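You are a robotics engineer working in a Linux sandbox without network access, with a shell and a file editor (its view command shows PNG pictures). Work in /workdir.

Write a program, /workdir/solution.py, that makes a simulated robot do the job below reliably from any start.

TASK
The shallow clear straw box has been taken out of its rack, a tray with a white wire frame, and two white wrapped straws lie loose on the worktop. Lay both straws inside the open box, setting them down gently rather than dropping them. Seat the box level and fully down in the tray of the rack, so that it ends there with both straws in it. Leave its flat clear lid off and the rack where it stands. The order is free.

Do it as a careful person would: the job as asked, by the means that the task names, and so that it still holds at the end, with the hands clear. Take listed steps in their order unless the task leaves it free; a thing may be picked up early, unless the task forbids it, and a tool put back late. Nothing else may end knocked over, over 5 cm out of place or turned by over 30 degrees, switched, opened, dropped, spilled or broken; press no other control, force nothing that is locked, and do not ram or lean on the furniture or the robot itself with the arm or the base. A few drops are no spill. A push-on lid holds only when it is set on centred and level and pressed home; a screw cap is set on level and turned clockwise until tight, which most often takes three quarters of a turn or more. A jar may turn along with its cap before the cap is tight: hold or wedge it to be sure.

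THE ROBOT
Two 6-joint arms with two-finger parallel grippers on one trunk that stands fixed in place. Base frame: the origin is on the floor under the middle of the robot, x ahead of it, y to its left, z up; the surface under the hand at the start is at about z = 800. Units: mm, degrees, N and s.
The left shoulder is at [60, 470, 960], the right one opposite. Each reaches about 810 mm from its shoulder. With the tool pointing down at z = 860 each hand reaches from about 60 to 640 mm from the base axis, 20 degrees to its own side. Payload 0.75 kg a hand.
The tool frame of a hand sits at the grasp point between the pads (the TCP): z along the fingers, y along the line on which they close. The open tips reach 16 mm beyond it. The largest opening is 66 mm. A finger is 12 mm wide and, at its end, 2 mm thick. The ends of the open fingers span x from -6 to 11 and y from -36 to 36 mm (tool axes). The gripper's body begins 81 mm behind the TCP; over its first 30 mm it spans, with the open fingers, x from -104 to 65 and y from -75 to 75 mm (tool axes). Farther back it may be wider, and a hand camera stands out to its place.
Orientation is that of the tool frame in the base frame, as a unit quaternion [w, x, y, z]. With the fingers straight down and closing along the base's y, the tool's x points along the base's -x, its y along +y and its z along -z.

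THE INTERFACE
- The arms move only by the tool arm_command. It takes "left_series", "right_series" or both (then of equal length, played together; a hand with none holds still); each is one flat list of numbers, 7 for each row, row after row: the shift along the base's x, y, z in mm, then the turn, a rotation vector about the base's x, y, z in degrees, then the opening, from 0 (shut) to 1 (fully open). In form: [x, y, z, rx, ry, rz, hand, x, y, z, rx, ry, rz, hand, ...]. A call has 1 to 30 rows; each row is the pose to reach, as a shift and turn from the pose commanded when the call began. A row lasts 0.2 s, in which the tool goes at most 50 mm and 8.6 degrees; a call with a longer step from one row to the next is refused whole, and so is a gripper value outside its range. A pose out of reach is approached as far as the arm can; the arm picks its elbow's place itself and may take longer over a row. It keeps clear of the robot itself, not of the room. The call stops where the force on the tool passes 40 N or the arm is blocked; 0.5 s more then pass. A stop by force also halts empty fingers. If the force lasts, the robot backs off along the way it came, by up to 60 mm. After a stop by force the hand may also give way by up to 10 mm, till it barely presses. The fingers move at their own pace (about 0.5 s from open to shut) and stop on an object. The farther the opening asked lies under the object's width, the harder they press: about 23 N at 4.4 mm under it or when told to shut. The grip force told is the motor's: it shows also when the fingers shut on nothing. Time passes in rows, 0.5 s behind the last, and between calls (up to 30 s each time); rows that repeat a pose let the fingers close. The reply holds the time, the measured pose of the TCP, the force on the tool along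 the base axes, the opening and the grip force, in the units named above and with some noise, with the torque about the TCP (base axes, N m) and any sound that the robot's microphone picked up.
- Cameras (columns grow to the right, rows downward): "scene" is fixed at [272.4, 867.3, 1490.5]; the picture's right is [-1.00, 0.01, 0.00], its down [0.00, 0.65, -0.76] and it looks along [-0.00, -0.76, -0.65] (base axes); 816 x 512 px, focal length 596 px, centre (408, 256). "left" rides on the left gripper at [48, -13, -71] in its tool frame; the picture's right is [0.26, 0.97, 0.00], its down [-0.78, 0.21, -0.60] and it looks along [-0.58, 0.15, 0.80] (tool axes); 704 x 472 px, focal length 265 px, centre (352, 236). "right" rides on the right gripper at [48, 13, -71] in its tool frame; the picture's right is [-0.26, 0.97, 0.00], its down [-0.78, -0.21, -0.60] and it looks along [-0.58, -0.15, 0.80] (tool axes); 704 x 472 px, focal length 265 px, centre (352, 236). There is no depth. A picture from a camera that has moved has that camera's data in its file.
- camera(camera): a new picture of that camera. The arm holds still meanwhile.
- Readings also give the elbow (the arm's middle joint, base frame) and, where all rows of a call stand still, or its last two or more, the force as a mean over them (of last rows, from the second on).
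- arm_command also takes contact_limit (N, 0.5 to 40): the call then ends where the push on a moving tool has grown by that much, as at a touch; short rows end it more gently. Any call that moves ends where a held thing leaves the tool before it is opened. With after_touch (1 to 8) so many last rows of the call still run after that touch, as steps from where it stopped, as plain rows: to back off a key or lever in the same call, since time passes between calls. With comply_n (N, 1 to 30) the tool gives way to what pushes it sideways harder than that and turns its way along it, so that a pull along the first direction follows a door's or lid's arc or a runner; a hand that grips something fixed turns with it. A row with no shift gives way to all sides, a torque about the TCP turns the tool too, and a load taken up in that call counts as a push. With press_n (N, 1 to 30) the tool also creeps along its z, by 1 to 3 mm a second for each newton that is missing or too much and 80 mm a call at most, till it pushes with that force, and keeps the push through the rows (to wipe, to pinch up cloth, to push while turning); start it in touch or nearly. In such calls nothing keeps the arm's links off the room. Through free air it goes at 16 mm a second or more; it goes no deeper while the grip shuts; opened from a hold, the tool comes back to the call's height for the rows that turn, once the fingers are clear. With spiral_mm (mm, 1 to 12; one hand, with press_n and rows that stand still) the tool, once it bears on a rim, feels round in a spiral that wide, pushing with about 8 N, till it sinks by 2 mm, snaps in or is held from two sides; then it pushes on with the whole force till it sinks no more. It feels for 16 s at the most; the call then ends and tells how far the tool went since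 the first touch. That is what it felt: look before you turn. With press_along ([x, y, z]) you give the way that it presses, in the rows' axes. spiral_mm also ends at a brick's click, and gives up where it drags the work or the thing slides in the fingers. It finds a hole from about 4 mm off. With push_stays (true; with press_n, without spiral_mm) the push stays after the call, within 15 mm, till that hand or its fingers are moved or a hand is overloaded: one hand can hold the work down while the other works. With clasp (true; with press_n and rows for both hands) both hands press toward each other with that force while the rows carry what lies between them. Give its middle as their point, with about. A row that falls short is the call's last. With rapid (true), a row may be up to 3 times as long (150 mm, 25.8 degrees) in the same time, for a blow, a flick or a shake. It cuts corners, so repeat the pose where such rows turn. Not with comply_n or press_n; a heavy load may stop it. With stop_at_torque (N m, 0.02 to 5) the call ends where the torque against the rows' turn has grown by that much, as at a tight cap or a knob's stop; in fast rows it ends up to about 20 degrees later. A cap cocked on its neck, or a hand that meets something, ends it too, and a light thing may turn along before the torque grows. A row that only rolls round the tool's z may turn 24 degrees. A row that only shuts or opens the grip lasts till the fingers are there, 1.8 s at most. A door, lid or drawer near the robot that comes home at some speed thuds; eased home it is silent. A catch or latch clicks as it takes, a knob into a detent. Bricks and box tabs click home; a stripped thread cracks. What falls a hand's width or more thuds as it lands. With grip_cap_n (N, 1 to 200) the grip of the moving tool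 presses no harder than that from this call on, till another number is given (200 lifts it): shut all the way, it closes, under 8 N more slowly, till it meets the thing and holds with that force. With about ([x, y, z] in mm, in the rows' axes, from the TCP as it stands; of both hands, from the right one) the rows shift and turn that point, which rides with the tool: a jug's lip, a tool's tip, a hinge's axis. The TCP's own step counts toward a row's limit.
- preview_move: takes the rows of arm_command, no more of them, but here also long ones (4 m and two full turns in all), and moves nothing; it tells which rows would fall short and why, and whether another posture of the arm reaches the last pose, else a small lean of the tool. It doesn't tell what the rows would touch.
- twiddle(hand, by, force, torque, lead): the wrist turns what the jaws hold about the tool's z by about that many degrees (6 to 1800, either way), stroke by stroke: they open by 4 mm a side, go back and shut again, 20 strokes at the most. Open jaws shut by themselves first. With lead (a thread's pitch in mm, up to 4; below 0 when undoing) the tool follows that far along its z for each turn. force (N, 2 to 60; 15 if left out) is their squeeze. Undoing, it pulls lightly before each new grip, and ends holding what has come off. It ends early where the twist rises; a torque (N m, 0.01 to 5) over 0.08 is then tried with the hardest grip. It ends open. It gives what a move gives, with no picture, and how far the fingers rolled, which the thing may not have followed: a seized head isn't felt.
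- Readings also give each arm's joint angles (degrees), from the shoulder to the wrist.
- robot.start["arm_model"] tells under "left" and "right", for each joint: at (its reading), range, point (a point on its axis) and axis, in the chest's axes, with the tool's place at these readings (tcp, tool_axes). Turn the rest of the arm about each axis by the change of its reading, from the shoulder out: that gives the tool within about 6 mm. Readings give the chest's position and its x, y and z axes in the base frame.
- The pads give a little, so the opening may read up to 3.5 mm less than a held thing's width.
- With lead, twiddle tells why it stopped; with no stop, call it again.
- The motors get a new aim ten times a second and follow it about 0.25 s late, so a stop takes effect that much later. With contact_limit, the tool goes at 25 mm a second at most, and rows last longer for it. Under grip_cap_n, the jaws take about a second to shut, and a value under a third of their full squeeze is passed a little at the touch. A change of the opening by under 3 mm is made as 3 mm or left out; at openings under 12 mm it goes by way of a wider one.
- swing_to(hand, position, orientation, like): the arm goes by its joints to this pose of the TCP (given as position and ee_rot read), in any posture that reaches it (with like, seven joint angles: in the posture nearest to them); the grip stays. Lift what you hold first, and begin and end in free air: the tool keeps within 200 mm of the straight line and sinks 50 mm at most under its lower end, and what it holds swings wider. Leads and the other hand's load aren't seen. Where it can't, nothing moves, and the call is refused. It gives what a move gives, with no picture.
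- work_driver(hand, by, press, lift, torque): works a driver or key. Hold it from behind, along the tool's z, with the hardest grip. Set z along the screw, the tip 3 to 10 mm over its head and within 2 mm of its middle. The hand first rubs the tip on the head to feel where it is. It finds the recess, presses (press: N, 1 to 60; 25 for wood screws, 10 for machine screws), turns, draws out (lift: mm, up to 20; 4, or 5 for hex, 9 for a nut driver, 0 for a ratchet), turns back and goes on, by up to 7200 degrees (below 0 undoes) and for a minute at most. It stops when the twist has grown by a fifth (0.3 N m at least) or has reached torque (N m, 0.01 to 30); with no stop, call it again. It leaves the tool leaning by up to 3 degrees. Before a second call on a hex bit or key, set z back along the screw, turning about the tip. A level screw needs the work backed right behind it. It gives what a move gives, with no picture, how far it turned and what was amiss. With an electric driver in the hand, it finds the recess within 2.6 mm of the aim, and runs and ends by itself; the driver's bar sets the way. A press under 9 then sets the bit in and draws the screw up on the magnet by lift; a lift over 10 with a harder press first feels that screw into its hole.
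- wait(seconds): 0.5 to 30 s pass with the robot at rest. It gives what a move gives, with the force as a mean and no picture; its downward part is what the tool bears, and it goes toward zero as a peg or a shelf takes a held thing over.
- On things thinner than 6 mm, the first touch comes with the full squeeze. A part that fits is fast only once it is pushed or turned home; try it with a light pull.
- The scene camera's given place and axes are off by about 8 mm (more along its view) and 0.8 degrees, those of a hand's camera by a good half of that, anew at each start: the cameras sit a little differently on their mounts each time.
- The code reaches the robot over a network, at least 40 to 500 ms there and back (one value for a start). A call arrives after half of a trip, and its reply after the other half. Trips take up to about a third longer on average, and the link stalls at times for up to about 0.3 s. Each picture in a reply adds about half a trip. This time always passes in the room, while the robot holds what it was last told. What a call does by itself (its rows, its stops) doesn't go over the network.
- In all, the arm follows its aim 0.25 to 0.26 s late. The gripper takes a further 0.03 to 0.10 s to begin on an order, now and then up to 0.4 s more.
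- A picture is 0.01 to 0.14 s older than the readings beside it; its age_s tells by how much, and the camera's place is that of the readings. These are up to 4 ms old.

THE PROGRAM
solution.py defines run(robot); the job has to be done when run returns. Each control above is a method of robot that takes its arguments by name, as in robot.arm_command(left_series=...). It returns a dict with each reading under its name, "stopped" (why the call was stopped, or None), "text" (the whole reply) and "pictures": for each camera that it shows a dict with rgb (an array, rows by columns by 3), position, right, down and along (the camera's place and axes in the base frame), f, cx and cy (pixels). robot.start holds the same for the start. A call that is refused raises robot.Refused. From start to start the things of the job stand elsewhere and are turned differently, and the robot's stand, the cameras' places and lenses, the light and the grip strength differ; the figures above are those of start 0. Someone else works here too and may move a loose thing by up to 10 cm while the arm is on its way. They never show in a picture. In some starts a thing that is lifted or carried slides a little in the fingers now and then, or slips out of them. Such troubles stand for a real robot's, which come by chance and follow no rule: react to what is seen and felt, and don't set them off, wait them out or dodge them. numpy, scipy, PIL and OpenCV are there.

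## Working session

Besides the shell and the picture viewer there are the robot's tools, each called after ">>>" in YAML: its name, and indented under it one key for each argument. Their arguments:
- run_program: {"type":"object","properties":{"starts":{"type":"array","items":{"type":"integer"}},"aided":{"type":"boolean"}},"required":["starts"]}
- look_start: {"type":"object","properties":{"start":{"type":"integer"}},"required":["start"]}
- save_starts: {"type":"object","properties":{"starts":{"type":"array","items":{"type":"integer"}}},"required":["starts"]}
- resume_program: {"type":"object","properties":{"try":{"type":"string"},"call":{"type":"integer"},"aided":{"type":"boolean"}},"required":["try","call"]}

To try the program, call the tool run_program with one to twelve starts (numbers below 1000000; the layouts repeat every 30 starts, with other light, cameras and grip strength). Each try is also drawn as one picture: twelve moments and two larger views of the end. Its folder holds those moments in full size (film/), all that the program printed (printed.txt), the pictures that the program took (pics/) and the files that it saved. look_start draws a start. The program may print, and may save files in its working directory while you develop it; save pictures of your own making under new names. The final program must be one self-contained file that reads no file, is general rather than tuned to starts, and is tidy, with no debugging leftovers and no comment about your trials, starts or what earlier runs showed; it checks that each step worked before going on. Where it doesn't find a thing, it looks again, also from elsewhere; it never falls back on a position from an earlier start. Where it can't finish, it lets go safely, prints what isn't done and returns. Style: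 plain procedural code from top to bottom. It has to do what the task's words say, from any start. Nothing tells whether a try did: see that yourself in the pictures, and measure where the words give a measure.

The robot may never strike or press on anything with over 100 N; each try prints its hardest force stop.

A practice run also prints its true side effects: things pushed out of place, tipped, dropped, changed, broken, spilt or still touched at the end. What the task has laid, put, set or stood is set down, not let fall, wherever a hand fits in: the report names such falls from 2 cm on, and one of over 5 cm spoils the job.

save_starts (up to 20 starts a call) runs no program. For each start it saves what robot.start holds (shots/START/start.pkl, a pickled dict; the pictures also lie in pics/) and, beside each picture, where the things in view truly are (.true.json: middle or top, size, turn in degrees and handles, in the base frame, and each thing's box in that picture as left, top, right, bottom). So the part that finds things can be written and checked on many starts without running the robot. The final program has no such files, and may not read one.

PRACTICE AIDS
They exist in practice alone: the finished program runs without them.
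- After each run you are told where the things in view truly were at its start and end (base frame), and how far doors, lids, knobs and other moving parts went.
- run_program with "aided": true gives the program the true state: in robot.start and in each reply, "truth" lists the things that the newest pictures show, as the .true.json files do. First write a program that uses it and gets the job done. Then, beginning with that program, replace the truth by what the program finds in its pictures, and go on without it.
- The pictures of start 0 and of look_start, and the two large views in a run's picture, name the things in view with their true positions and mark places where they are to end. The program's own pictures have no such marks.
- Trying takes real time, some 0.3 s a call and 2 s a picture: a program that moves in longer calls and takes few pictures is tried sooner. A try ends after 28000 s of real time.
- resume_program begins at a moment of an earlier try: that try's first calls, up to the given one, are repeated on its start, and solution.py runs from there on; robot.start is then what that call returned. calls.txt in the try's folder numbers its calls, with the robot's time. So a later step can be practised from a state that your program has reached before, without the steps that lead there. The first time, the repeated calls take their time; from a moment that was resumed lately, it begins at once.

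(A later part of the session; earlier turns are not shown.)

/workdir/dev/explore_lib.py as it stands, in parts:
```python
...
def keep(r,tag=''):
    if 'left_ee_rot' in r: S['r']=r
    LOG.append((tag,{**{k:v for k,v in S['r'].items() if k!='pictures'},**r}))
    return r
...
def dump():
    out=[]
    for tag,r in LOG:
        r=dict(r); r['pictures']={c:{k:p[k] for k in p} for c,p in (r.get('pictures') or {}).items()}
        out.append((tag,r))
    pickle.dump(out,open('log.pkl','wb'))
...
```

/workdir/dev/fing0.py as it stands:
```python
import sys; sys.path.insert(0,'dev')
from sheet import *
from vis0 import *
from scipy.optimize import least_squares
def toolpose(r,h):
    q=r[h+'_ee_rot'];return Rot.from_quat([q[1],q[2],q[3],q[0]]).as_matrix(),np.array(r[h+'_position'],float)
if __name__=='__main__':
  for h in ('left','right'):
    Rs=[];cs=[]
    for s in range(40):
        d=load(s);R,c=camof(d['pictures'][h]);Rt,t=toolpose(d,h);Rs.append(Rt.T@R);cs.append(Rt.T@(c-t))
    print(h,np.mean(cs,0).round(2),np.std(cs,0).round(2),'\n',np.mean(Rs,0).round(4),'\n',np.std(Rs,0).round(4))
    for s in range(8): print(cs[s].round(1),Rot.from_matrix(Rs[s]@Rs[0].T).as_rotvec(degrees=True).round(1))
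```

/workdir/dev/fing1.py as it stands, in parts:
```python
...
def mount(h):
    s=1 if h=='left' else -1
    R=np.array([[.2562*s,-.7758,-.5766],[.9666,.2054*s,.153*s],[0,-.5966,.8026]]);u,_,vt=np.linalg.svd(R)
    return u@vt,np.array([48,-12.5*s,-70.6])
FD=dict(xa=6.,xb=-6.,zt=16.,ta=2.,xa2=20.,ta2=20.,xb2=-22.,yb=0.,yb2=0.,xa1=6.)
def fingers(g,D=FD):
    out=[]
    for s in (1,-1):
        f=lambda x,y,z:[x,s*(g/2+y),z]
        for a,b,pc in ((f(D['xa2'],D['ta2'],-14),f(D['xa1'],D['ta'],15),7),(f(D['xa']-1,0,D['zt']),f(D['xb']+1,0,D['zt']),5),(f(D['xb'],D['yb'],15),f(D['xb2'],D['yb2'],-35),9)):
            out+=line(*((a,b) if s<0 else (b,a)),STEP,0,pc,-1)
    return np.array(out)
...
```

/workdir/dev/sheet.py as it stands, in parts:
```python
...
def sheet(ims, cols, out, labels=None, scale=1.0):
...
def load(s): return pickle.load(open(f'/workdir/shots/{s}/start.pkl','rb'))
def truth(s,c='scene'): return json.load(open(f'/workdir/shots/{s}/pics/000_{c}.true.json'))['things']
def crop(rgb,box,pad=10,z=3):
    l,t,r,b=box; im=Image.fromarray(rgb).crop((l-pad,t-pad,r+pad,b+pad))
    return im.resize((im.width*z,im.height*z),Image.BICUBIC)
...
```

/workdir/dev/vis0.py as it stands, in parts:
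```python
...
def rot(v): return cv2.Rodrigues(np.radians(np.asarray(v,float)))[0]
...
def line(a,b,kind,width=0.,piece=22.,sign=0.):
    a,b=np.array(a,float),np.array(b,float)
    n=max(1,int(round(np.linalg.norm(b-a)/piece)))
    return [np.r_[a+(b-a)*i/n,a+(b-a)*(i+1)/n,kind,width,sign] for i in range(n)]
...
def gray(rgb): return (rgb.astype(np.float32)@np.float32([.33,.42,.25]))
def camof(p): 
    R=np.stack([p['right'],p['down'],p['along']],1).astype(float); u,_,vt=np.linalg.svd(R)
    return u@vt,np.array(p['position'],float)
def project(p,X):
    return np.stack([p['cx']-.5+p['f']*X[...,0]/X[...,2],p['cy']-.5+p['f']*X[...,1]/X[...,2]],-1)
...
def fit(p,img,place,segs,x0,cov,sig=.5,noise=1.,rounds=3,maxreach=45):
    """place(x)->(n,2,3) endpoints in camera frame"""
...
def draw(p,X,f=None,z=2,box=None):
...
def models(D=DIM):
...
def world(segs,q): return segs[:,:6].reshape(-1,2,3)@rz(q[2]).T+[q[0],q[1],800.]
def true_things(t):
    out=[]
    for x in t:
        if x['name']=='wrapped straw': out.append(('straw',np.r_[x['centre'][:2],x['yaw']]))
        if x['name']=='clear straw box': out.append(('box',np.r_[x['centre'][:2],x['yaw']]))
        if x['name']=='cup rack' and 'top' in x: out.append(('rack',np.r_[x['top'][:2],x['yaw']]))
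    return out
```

View /workdir/dev/v.png

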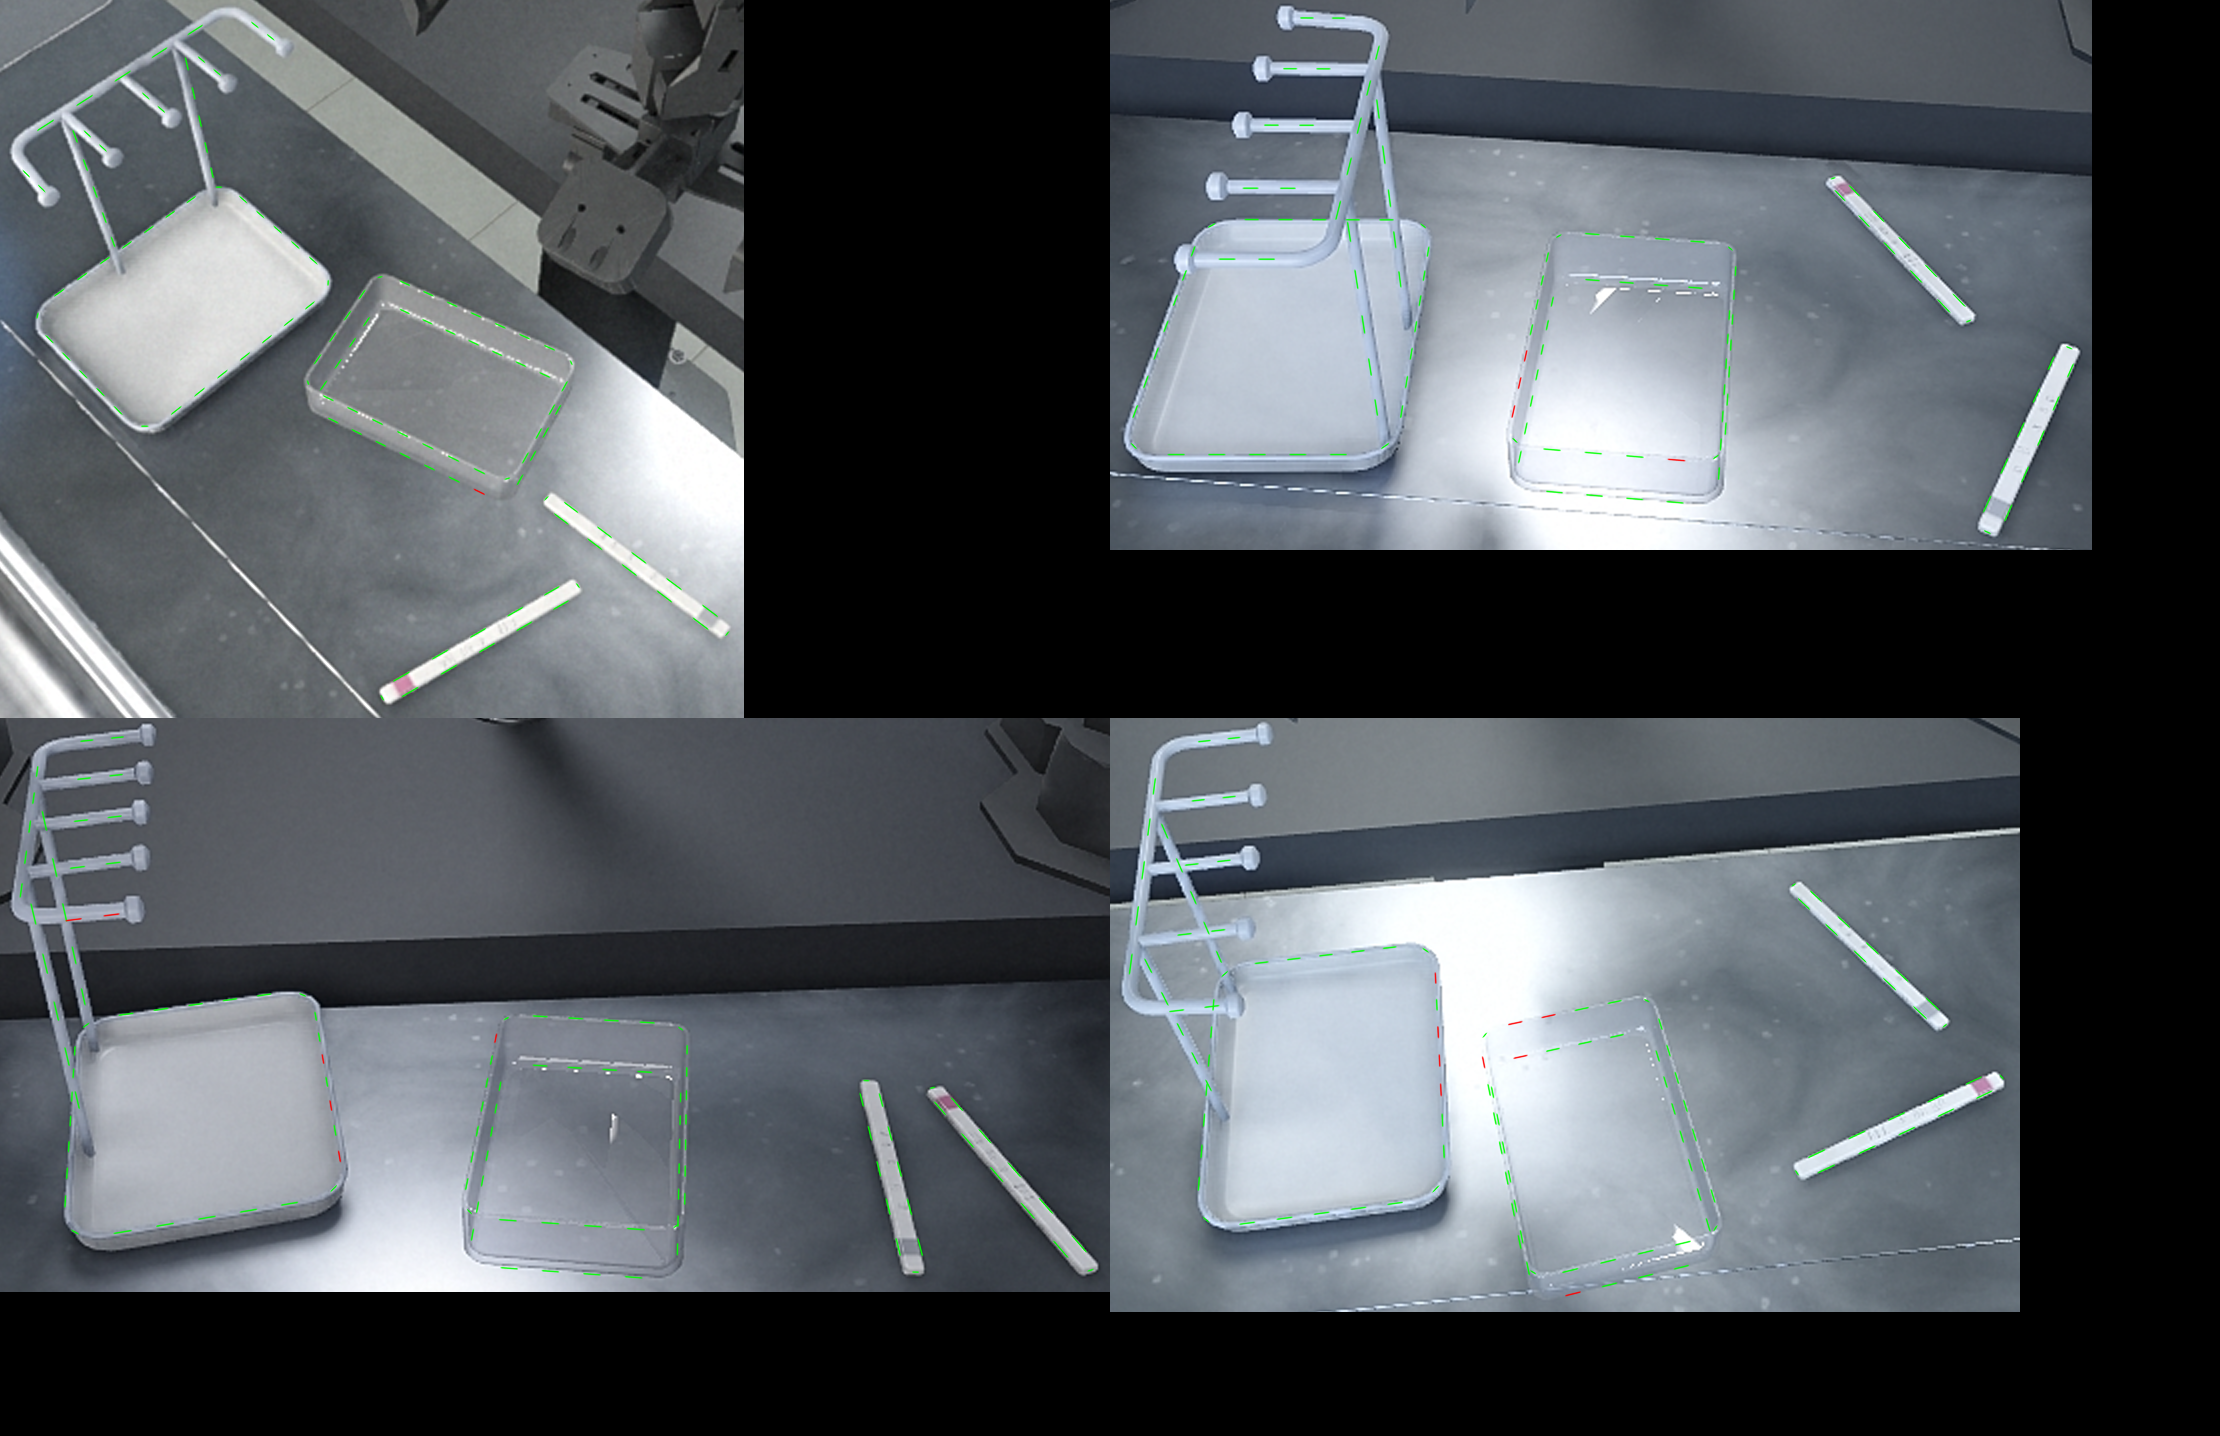

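```bash
cd /workdir; kill -- -$(cat /tmp/bash_jobs.1000/511021601c7f/pid); cat /tmp/bash_jobs.1000/511021601c7f/stdout
python3 - <<'E'
s=open('dev/vis0.py').read()
s=s.replace("n=max(1,int(round(np.linalg.norm(b-a)/piece)))","n=-piece if piece<0 else max(1,int(round(np.linalg.norm(b-a)/piece)))")
s+='''
def resid(p,X,f):
    uv=project(p,X[f['idx']]);t=uv[:,1]-uv[:,0];n=np.stack([t[:,1],-t[:,0]],1)/np.linalg.norm(t,axis=1)[:,None]
    return ((f['pts']-uv[:,0])*n).sum(1)
def bundle(D,names,sd,items,build,sig=.5,iters=4):
    """items: dict(p,f,place(model,x),x,x0,cov); build(D)->model"""
    D=dict(D);D0=dict(D)
    for it in range(iters):
        M=build(D);Ms=[build({**D,n:D[n]+.01}) for n in names]
        A=np.diag(1/np.array(sd,float)**2);b=A@np.array([D0[n]-D[n] for n in names]);keep=[];allr=[]
        for v in items:
            r=resid(v['p'],v['place'](M,v['x']),v['f']);allr.append(r)
            Jd=np.stack([(r-resid(v['p'],v['place'](m,v['x']),v['f']))/.01 for m in Ms],1)
            Jx=np.stack([(r-resid(v['p'],v['place'](M,v['x']+.01*e),v['f']))/.01 for e in np.eye(len(v['x']))],1)
            w=1/sig**2/(1+(r/(2*sig))**2);Ci=np.linalg.inv(v['cov'])
            H=np.linalg.inv(Ci+Jx.T@(Jx*w[:,None]));g=Jx.T@(w*r)+Ci@(v['x0']-v['x']);B=Jx.T@(Jd*w[:,None])
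            A+=Jd.T@(Jd*w[:,None])-B.T@H@B;b+=Jd.T@(w*r)-B.T@H@g;keep.append((H,g,B))
        d=np.linalg.solve(A,b)
        for n,e in zip(names,d): D[n]+=e
        for v,(H,g,B) in zip(items,keep): v['x']=v['x']+H@(g-B@d)
    return D,np.median(np.abs(np.concatenate(allr))),np.sqrt(np.diag(np.linalg.inv(A)))
'''
open('dev/vis0.py','w').write(s)
s=open('dev/fing1.py').read()
s=s.replace("15),7)","15),-5)").replace("D['zt']),5)","D['zt']),-2)").replace("-35),9)","-35),-6)")
open('dev/fing1.py','w').write(s)
E
cat > dev/fing2.py <<'E'
import sys; sys.path.insert(0,'dev')
from fing1 import *
D=dict(FD);D.update(xa=4.5,xb=-4.5,xa1=4.5,ta=.5,xa2=12.5,ta2=9.,xb2=-14)
views={}
for s in range(40):
    d=load(s)
    for h in ('left','right'): views[(s,h)]=[(d['pictures'][h],66.)]
L=pickle.load(open('runs/005_start7/log.pkl','rb'))
names=['xa','xb','zt','ta','xa2','ta2','xb2','xa1','yb','yb2']
views=[(k,v[0][0],v[0][1]) for k,v in views.items()]
for t,r in L[1:]:
    for h in ('left','right'):
        if h in r['pictures'] and 20<r[h+'_opening']<50: views.append(((7,h),r['pictures'][h],r[h+'_opening']))
MT={h:mount(h) for h in ('left','right')}
def plc(h,segs,x):
    R,c=MT[h];return (segs[:,:6].reshape(-1,2,3)-c-x[:3])@(rot(x[3:6])@R)
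gs=sorted({g for _,_,g in views})
build=lambda D:{g:fingers(g,D) for g in gs}
cov=np.diag([3,3,3,.45,.45,.45])**2
for rnd in range(4):
    items=[];M=build(D)
    for k,p,g in views:
        img=np.log(gray(p['rgb'])+30)*60
        f=fit(p,img,lambda x:plc(k[1],M[g],x),M[g],np.zeros(6),cov,sig=1.5 if rnd==0 else .7,noise=1.5)
        items.append(dict(p=p,f=f,place=lambda M,x,k=k,g=g:plc(k[1],M[g],x),x=f['x'],x0=np.zeros(6),cov=cov))
    D,med,sd=bundle(D,names,[9,9,9,9,9,9,9,9,2,2],items,build)
    XX=np.array([v['x'] for v in items])
    print({k:round(float(v),2) for k,v in D.items()},med,sd.round(1),XX.mean(0).round(2),XX.std(0).round(2),np.mean([len(v['f']['idx']) for v in items]),len(M[66.]),min(v['f']['score'] for v in items),flush=True)
print(XX[[14,15,-2,-1]].round(1))
M=build(D)
ims=[draw(v['p'],v['place'](M,v['x']),None,1) for v in (items[0],items[5],items[-1],items[-2])]
sheet(ims,2,'dev/v.png')
E
export OMP_NUM_THREADS=1 OPENBLAS_NUM_THREADS=1; time timeout 400 python3 dev/fing2.py
```

```text
{'xa': 4.5, 'xb': -1.74, 'zt': 15.61, 'ta': 3.26, 'xa2': 14.65, 'ta2': 14.03, 'xb2': -18.87, 'yb': 0.12, 'yb2': 4.58, 'xa1': 8.12} 0.0854492224324061 [9.  0.4 0.3 0.4 0.4 0.5 0.5 0.4 0.1 0.1] [-0.    0.08 -0.02 -0.01 -0.   -0.01] [3.87 2.63 4.11 0.28 0.26 0.32] 24.573170731707318 26 75.43954036363881
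{'xa': 4.5, 'xb': -1.91, 'zt': 15.64, 'ta': 2.97, 'xa2': 14.5, 'ta2': 14.45, 'xb2': -19.19, 'yb': 0.2, 'yb2': 4.76, 'xa1': 8.27} 0.062158468603405126 [9.  0.4 0.3 0.4 0.4 0.5 0.4 0.4 0.1 0.1] [ 0.   -0.04 -0.   -0.05 -0.   -0.06] [3.89 2.64 4.1  0.27 0.24 0.32] 24.341463414634145 26 89.13016009208155
{'xa': 4.5, 'xb': -1.91, 'zt': 15.64, 'ta': 2.96, 'xa2': 14.5, 'ta2': 14.46, 'xb2': -19.17, 'yb': 0.2, 'yb2': 4.75, 'xa1': 8.27} 0.06173282777516437 [9.  0.4 0.3 0.4 0.4 0.5 0.4 0.4 0.1 0.1] [ 0.   -0.03  0.   -0.05 -0.   -0.05] [3.89 2.65 4.1  0.27 0.24 0.32] 24.23170731707317 26 89.18771427599843
{'xa': 4.5, 'xb': -1.91, 'zt': 15.65, 'ta': 2.97, 'xa2': 14.49, 'ta2': 14.46, 'xb2': -19.17, 'yb': 0.2, 'yb2': 4.75, 'xa1': 8.27} 0.06183119554562827 [9.  0.4 0.3 0.4 0.4 0.5 0.4 0.4 0.1 0.1] [ 0.   -0.03  0.   -0.05 -0.   -0.05] [3.89 2.65 4.1  0.27 0.24 0.32] 24.23170731707317 26 89.18932991911785
[[-2.8  2.5  1.7 -0.2  0.2  0.1]
 [-1.3 -2.2  1.5 -0.4 -0.1 -0.1]
 [-2.8  2.7  1.6 -0.1  0.3  0.1]
 [-1.6 -2.3  1.2 -0.5  0.2 -0.1]]
real	0m8.088s
user	0m7.884s
sys	0m0.119s
```

```bash
cd /workdir; cat > dev/hand0.py <<'E'
import sys; sys.path.insert(0,'dev')
from fing1 import *
FD.update({'xa': 7.5, 'xb': -1.91, 'zt': 15.65, 'ta': 2.97, 'xa2': 14.49, 'ta2': 14.46, 'xb2': -19.17, 'yb': 0.2, 'yb2': 4.75, 'xa1': 8.27})
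MT={h:mount(h) for h in ('left','right')}
def calib(h,p,g=66.):
    R,c=MT[h];segs=fingers(g,FD)
    f=fit(p,np.log(gray(p['rgb'])+30)*60,lambda x:(segs[:,:6].reshape(-1,2,3)-c-x[:3])@(rot(x[3:6])@R),segs,np.zeros(6),np.diag([4,3,4,.3,.3,.3])**2,sig=.5,noise=1.5)
    return rot(f['x'][3:])@R,c+f['x'][:3]
def masked(p,mt,g):
    img=gray(p['rgb']);m=np.zeros(img.shape,np.uint8)
    for s in (1,-1):
        for P in ([[8.3,3,15.7],[-2,0,15.7],[8.3,0,15.7],[-26,6,-55],[20,24,-40],[-26,60,-55]],[[24,6,-35],[25,40,-35],[-20,6,-55],[20,6,-58],[25,52,-58],[15,8,-18],[15,20,-18]]):
            P=np.array(P,float);P[:,1]=s*(P[:,1]+g/2);X=(P-mt[1])@mt[0];X[:,2]=np.maximum(X[:,2],3)
            cv2.fillConvexPoly(m,cv2.convexHull(project(p,X).astype(np.int32)),1)
    img[cv2.dilate(m,np.ones((5,5),np.uint8))>0]=np.nan
    return img
def handplace(W,Rt,t,mt,x):
    R=rot(x[3:6])@Rt;return (W-(t+x[:3]+R@mt[1]))@(R@mt[0])
def startviews(n=40):
    for s in range(n):
        d=load(s);T=true_things(truth(s))
        for h in ('left','right'):
            p=d['pictures'][h];yield s,h,p,d,T,calib(h,p)
def logviews(path):
    L=pickle.load(open(path,'rb'));d=L[0][1];T=true_things(d['truth']);mt={h:calib(h,d['pictures'][h]) for h in ('left','right')}
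    for i,(t,r) in enumerate(L):
        for h in ('left','right'):
            if h in r['pictures']: yield i,h,r['pictures'][h],r,T,mt[h]
E
cat > dev/cal2.py <<'E'
import sys; sys.path.insert(0,'dev')
from hand0 import *
D=dict(DIM)
V=list(startviews())+list(logviews('runs/005_start7/log.pkl'))
def Wof(M,T,x): return np.vstack([world(M[k],q+x[6+3*j:9+3*j]) for j,(k,q) in enumerate(T)])
osd=[.35,.35,.35]*4
names=['bx','by','bz','br','fx','fy','tx','ty','tz','tr','px','p1','p2','top','k0','k4','barx','sl','sw','sz']
for rnd in range(3):
    M=models(D);items=[]
    for s in range(40):
        p=load(s)['pictures']['scene'];T=true_things(truth(s));R0,c0=camof(p)
        pl=lambda M,x,T=T,R0=R0,c0=c0:(Wof(M,T,x)-c0-x[:3])@(rot(x[3:6])@R0)
        cov=np.diag([8,8,8,.6,.6,.6]+osd)**2
        f=fit(p,gray(p['rgb']),lambda x:pl(M,x),np.vstack([M[k] for k,q in T]),np.zeros(18),cov,sig=.6)
        items.append(dict(p=p,f=f,place=pl,x=f['x'],x0=np.zeros(18),cov=cov,tag=(s,'scene')))
    for s,h,p,r,T,mt in V:
        Rt,t=toolpose(r,h)
        pl=lambda M,x,T=T,Rt=Rt,t=t,mt=mt:handplace(Wof(M,T,x),Rt,t,mt,x)
        cov=np.diag([6,6,6,2.5,2.5,2.5]+osd)**2
        f=fit(p,masked(p,mt,r[h+'_opening']),lambda x:pl(M,x),np.vstack([M[k] for k,q in T]),np.zeros(18),cov,sig=.7,rounds=4)
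        items.append(dict(p=p,f=f,place=pl,x=f['x'],x0=np.zeros(18),cov=cov,tag=(s,h),r=r))
    D,med,sd=bundle(D,names,[5]*len(names),items,models,iters=2)
    print({k:round(float(v),2) for k,v in D.items()},med,sd.round(1),flush=True)
for v in items[40:]:
    print(v['tag'],v['x'][:6].round(1),round(v['f']['score']),len(v['f']['idx']),len(v['f']['seen']),v['f']['res'].std().round(2),v['r'][v['tag'][1]+'_joint angles']) if v['tag'][0]<10 or items.index(v)>119 else None
pickle.dump(D,open('dev/D.pkl','wb'))
M=models(D)
ims=[draw(v['p'],v['place'](M,v['x']),v['f'],1) for v in (items[41],items[43],items[-3],items[-7],items[-11],items[-15])]
sheet(ims,3,'dev/v.png')
E
sed -i 's/items.index(v)>119/any(v is u for u in items[120:])/' dev/cal2.py
export OMP_NUM_THREADS=1 OPENBLAS_NUM_THREADS=1; time timeout 500 python3 dev/cal2.py
```

```text
{'bx': 58.95, 'by': 87.85, 'bz': 40.18, 'br': 13.16, 'fx': 57.1, 'fy': 86.15, 'fr': 12.0, 'tx': 76.42, 'ty': 99.5, 'tz': 20.16, 'tr': 21.21, 'px': -67.84, 'p1': -14.2, 'p2': 87.73, 'top': 201.43, 'k0': -65.72, 'k4': 136.11, 'kx': -4.0, 'barx': -67.7, 'sl': 79.08, 'sw': 5.88, 'sz': 5.69} 0.33684034750992076 [0.  0.  0.1 0.1 0.  0.  0.  0.  0.1 0.1 0.  0.1 0.1 0.1 0.1 0.1 0.1 0.
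 0.  0.1]
{'bx': 58.96, 'by': 87.71, 'bz': 40.85, 'br': 12.53, 'fx': 57.2, 'fy': 86.4, 'fr': 12.0, 'tx': 76.85, 'ty': 100.01, 'tz': 20.64, 'tr': 22.62, 'px': -68.51, 'p1': -14.36, 'p2': 87.58, 'top': 201.97, 'k0': -65.45, 'k4': 136.54, 'kx': -4.0, 'barx': -68.37, 'sl': 79.13, 'sw': 5.84, 'sz': 6.41} 0.3309738331134593 [0.  0.  0.1 0.1 0.  0.  0.  0.  0.1 0.1 0.  0.1 0.1 0.1 0.1 0.1 0.1 0.
 0.  0.1]
{'bx': 58.95, 'by': 87.63, 'bz': 41.48, 'br': 12.07, 'fx': 57.23, 'fy': 86.59, 'fr': 12.0, 'tx': 77.32, 'ty': 100.4, 'tz': 21.1, 'tr': 23.57, 'px': -68.85, 'p1': -14.68, 'p2': 87.1, 'top': 202.53, 'k0': -65.37, 'k4': 136.64, 'kx': -4.0, 'barx': -68.81, 'sl': 79.15, 'sw': 5.82, 'sz': 6.82} 0.3228889259558989 [0.  0.  0.1 0.1 0.  0.  0.  0.  0.1 0.1 0.  0.1 0.1 0.1 0.1 0.1 0.1 0.
 0.  0.1]
(0, 'left') [ -9.8 -11.5   1.7  -1.5  -3.4   1.4] 276 73 78 0.66 [37.2, -5.9, 0.0, 82.5, 0.1, 104.0, 37.1]
(0, 'right') [ 3.4 -1.4  1.1 -0.3  0.5 -0.3] 233 65 73 0.59 [57.2, 53.2, 0.0, 10.8, 0.0, 116.6, 57.1]
(1, 'left') [ 1.5 -1.   2.  -1.6 -0.2 -2.6] 232 60 61 0.64 [52.4, 19.0, 0.0, 70.7, -0.1, 91.0, 52.2]
(1, 'right') [ 1.4  5.3 -0.6 -2.  -4.5  0.6] 271 74 83 0.62 [41.8, 12.3, 0.0, 80.5, 0.2, 87.9, 41.6]
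(2, 'left') [ 3.8  1.   2.6 -0.1  1.4 -2.6] 237 60 64 0.53 [49.5, 2.8, 0.0, 80.0, 0.0, 97.9, 49.3]
(2, 'right') [ 3.2 -5.6  7.4  0.7 -1.9 -4.4] 236 67 72 0.57 [61.6, 27.3, 0.0, 45.7, 0.0, 107.7, 61.6]
(3, 'left') [ 5.3  1.9  1.5  1.8 -0.1 -1. ] 156 38 38 0.31 [34.2, 8.8, 0.0, 80.9, 0.0, 91.1, 34.0]
(3, 'right') [-6.   1.6  4.   4.1  2.3 -2. ] 349 95 99 0.64 [61.3, 24.7, 0.0, 49.9, 0.0, 106.2, 61.3]
(4, 'left') [-2.   2.9  0.8 -1.5  1.4 -1.3] 190 48 47 0.59 [49.6, 3.2, 0.0, 80.5, 0.1, 97.0, 49.5]
(4, 'right') [ 2.7 -0.4  1.5 -1.7 -1.6  2.2] 257 73 79 0.6 [51.0, 12.2, 0.0, 80.7, 0.0, 87.8, 51.0]
(5, 'left') [ 1.3 -2.9  5.1 -2.3  1.8 -1.3] 280 72 72 0.53 [60.6, 18.4, 0.0, 63.2, 0.0, 99.2, 60.5]
(5, 'right') [-1.5 -1.3  2.6  3.3  0.6 -2.4] 316 83 94 0.58 [49.8, 5.8, 0.0, 70.6, 0.0, 104.3, 49.7]
(6, 'left') [-9.5  0.2 -1.1 -6.   0.4 -7.9] 247 62 62 0.49 [49.0, -1.5, 0.0, 81.1, 0.1, 101.0, 49.0]
(6, 'right') [ 3.4 -9.9  3.3  0.7  1.9 -5.7] 291 80 84 0.78 [62.3, 32.0, 0.0, 38.7, 0.0, 110.1, 62.2]
(7, 'left') [-4.1 11.4 -0.4  0.   1.8 -0.9] 221 58 58 0.62 [49.3, 1.8, 0.0, 74.5, 0.1, 104.3, 49.2]
(7, 'right') [ 4.3 10.6  1.3 -5.7 -6.3 -0.3] 196 57 64 0.68 [54.1, 28.0, 0.0, 56.7, 0.3, 96.0, 53.9]
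(8, 'left') [ 4.9  6.9  5.  -0.2  2.1  8.4] 298 74 75 0.46 [38.9, 1.3, 0.0, 79.8, -0.1, 99.5, 38.9]
(8, 'right') [ 0.6 -0.8 -1.8 -0.3 -1.2  0.2] 258 72 77 0.66 [61.7, 25.6, 0.0, 53.6, 0.0, 101.5, 61.6]
(9, 'left') [-3.9  7.9  3.1 -1.6  0.6 -3.5] 240 65 68 0.56 [50.2, 7.5, 0.0, 75.7, 0.0, 97.5, 50.1]
(9, 'right') [-3.2  5.3  0.8  1.7 -0.1  0.8] 240 65 71 0.61 [53.3, 23.3, 0.0, 64.2, -0.1, 93.2, 53.2]
(0, 'left') [-4.1 11.4 -0.4  0.   1.8 -0.9] 221 58 58 0.62 [49.3, 1.8, 0.0, 74.5, 0.1, 104.3, 49.2]
(0, 'right') [ 4.3 10.6  1.3 -5.7 -6.3 -0.3] 196 57 64 0.68 [54.1, 28.0, 0.0, 56.7, 0.3, 96.0, 53.9]
(3, 'left') [-2.3  9.5  3.2  0.5  2.1 -1.4] 285 75 75 0.51 [51.6, 28.5, 0.0, 53.0, 0.1, 98.7, 51.4]
(5, 'left') [ 7.2 10.6  3.5  0.3  4.2 -1.3] 284 76 76 0.63 [51.6, 30.6, 0.0, 49.5, 0.0, 99.6, 51.4]
(7, 'left') [ 9.9 11.2  2.8  0.1  5.  -1.3] 246 65 65 0.64 [51.4, 30.8, 0.0, 49.2, 0.1, 99.9, 51.5]
(9, 'left') [11.4  5.1  5.8  1.6  5.3 -1.1] 284 74 76 0.55 [51.4, 30.8, 0.0, 49.5, 0.1, 100.4, 51.5]
(11, 'left') [-0.8 10.7  2.4 -0.1  2.4 -1. ] 219 58 58 0.49 [50.3, 27.3, 0.0, 68.7, 0.0, 85.8, 50.4]
(13, 'left') [ 2.6  8.5  1.7  0.8  3.6 -0.4] 193 49 50 0.43 [50.0, 26.9, 0.0, 77.9, -0.1, 74.7, 49.7]
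(15, 'left') [ 5.4 10.6  0.3 -0.7  5.  -1.1] 192 52 53 0.51 [49.9, 26.9, 0.0, 78.6, 1.8, 74.9, 4.7]
(17, 'left') [ 2.6  9.6 -0.4 -0.4  3.9 -0.9] 253 72 74 0.62 [47.0, 31.0, 0.0, 70.1, 1.6, 78.5, -43.5]
(19, 'left') [-0.2  5.2  3.2  1.2  2.7 -0.5] 282 76 78 0.57 [44.8, 28.1, 0.0, 68.9, 0.2, 85.4, -45.6]
(21, 'left') [13.3 10.8  2.4 -0.1  6.2 -1.1] 189 57 59 0.66 [50.9, 16.2, 0.0, 82.2, -2.5, 82.4, 6.2]
(23, 'left') [ 2.1  9.9  2.5  0.9  3.  -0.6] 229 61 62 0.5 [57.6, 16.3, 0.0, 82.1, -1.9, 81.7, 57.8]
(25, 'left') [-3.7  6.7  1.8  0.4  1.7 -0.3] 271 70 71 0.52 [42.6, 22.3, 0.0, 73.7, 0.7, 86.3, -92.0]
(37, 'right') [ 8.6 -3.1  8.5  0.9 -3.5 -0.3] 165 63 87 0.61 [53.4, 8.1, 0.0, 78.1, 0.1, 93.8, 52.8]
(39, 'right') [ 6.3  2.3 13.  -0.4 -4.5  0.2] 163 61 85 0.62 [53.4, 9.5, 0.0, 76.0, 0.1, 94.4, 53.4]
(41, 'right') [ 6.7  2.5  5.  -2.5 -4.9  0.1] 169 61 86 0.77 [53.4, 9.5, 0.0, 76.0, 0.1, 94.4, 53.4]
(43, 'right') [ 8.5  1.6 -1.7 -5.5 -5.7  0.7] 192 51 58 0.46 [44.7, 5.5, 0.0, 82.8, 0.1, 93.2, 0.1]
(45, 'right') [ 8.6  0.9 -1.4 -2.8 -7.7  1.2] 256 74 78 0.69 [66.4, 5.1, 0.0, 80.2, -1.4, 94.4, 65.8]
(47, 'right') [ 9.3 -0.3 -2.8 -5.6 -5.6  1.1] 419 114 119 0.71 [44.2, -2.2, 0.0, 92.0, 0.7, 92.1, -45.4]
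real	1m10.516s
user	1m10.071s
sys	0m0.581s
```

View /workdir/dev/v.png

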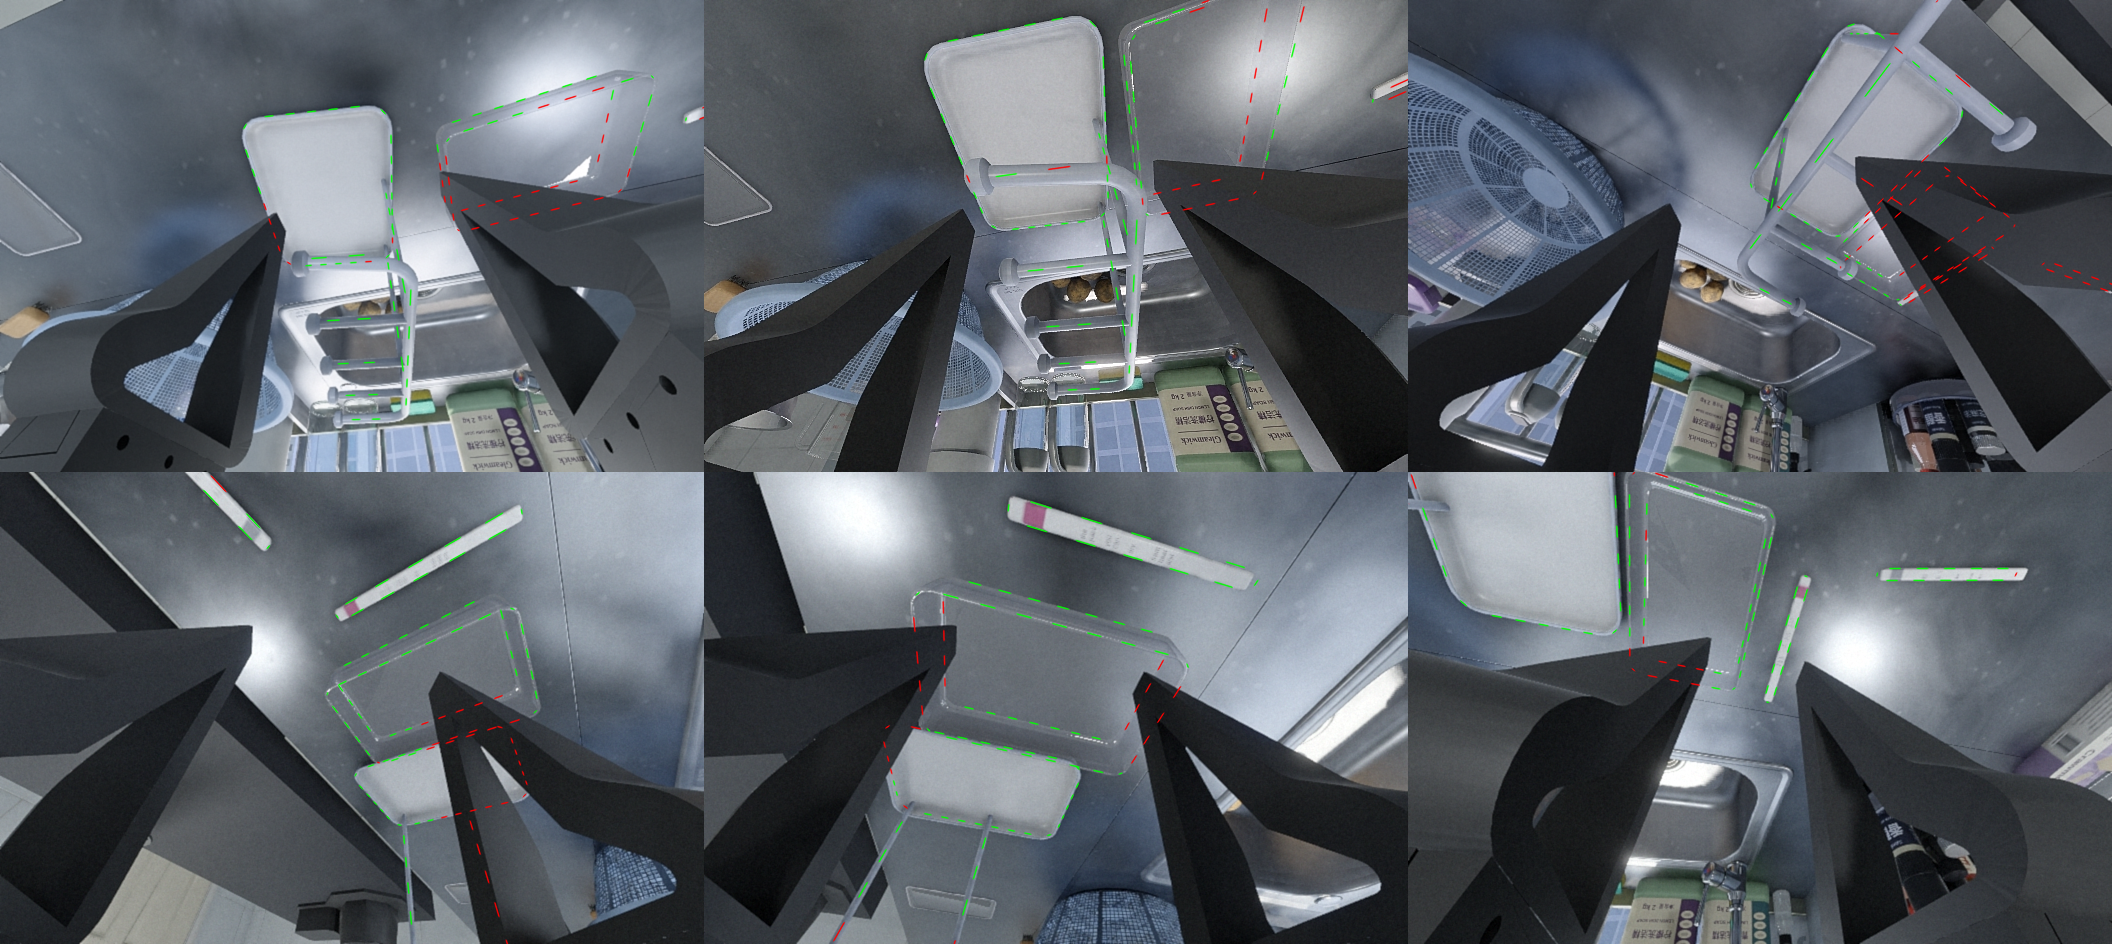

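```bash
cd /workdir; python3 - <<'E'
import sys; sys.path.insert(0,'dev')
from sheet import *
L=pickle.load(open('runs/005_start7/log.pkl','rb'))
r=[r['pictures']['right']['rgb'] for t,r in L[1:] if 'right' in r['pictures']]
l=[r['pictures']['left']['rgb'] for t,r in L[1:] if 'left' in r['pictures']]
ims=[crop(l[7],(295,15,555,125),0,3),crop(l[5],(350,95,610,205),0,3),crop(l[7],(170,245,430,375),0,3),crop(load(1)['pictures']['right']['rgb'],(210,5,470,135),0,3),crop(l[5],(50,0,310,130),0,3),crop(l[7],(200,95,460,225),0,3)]
sheet(ims,2,'dev/v.png')
E
```

```text
(no output)
```

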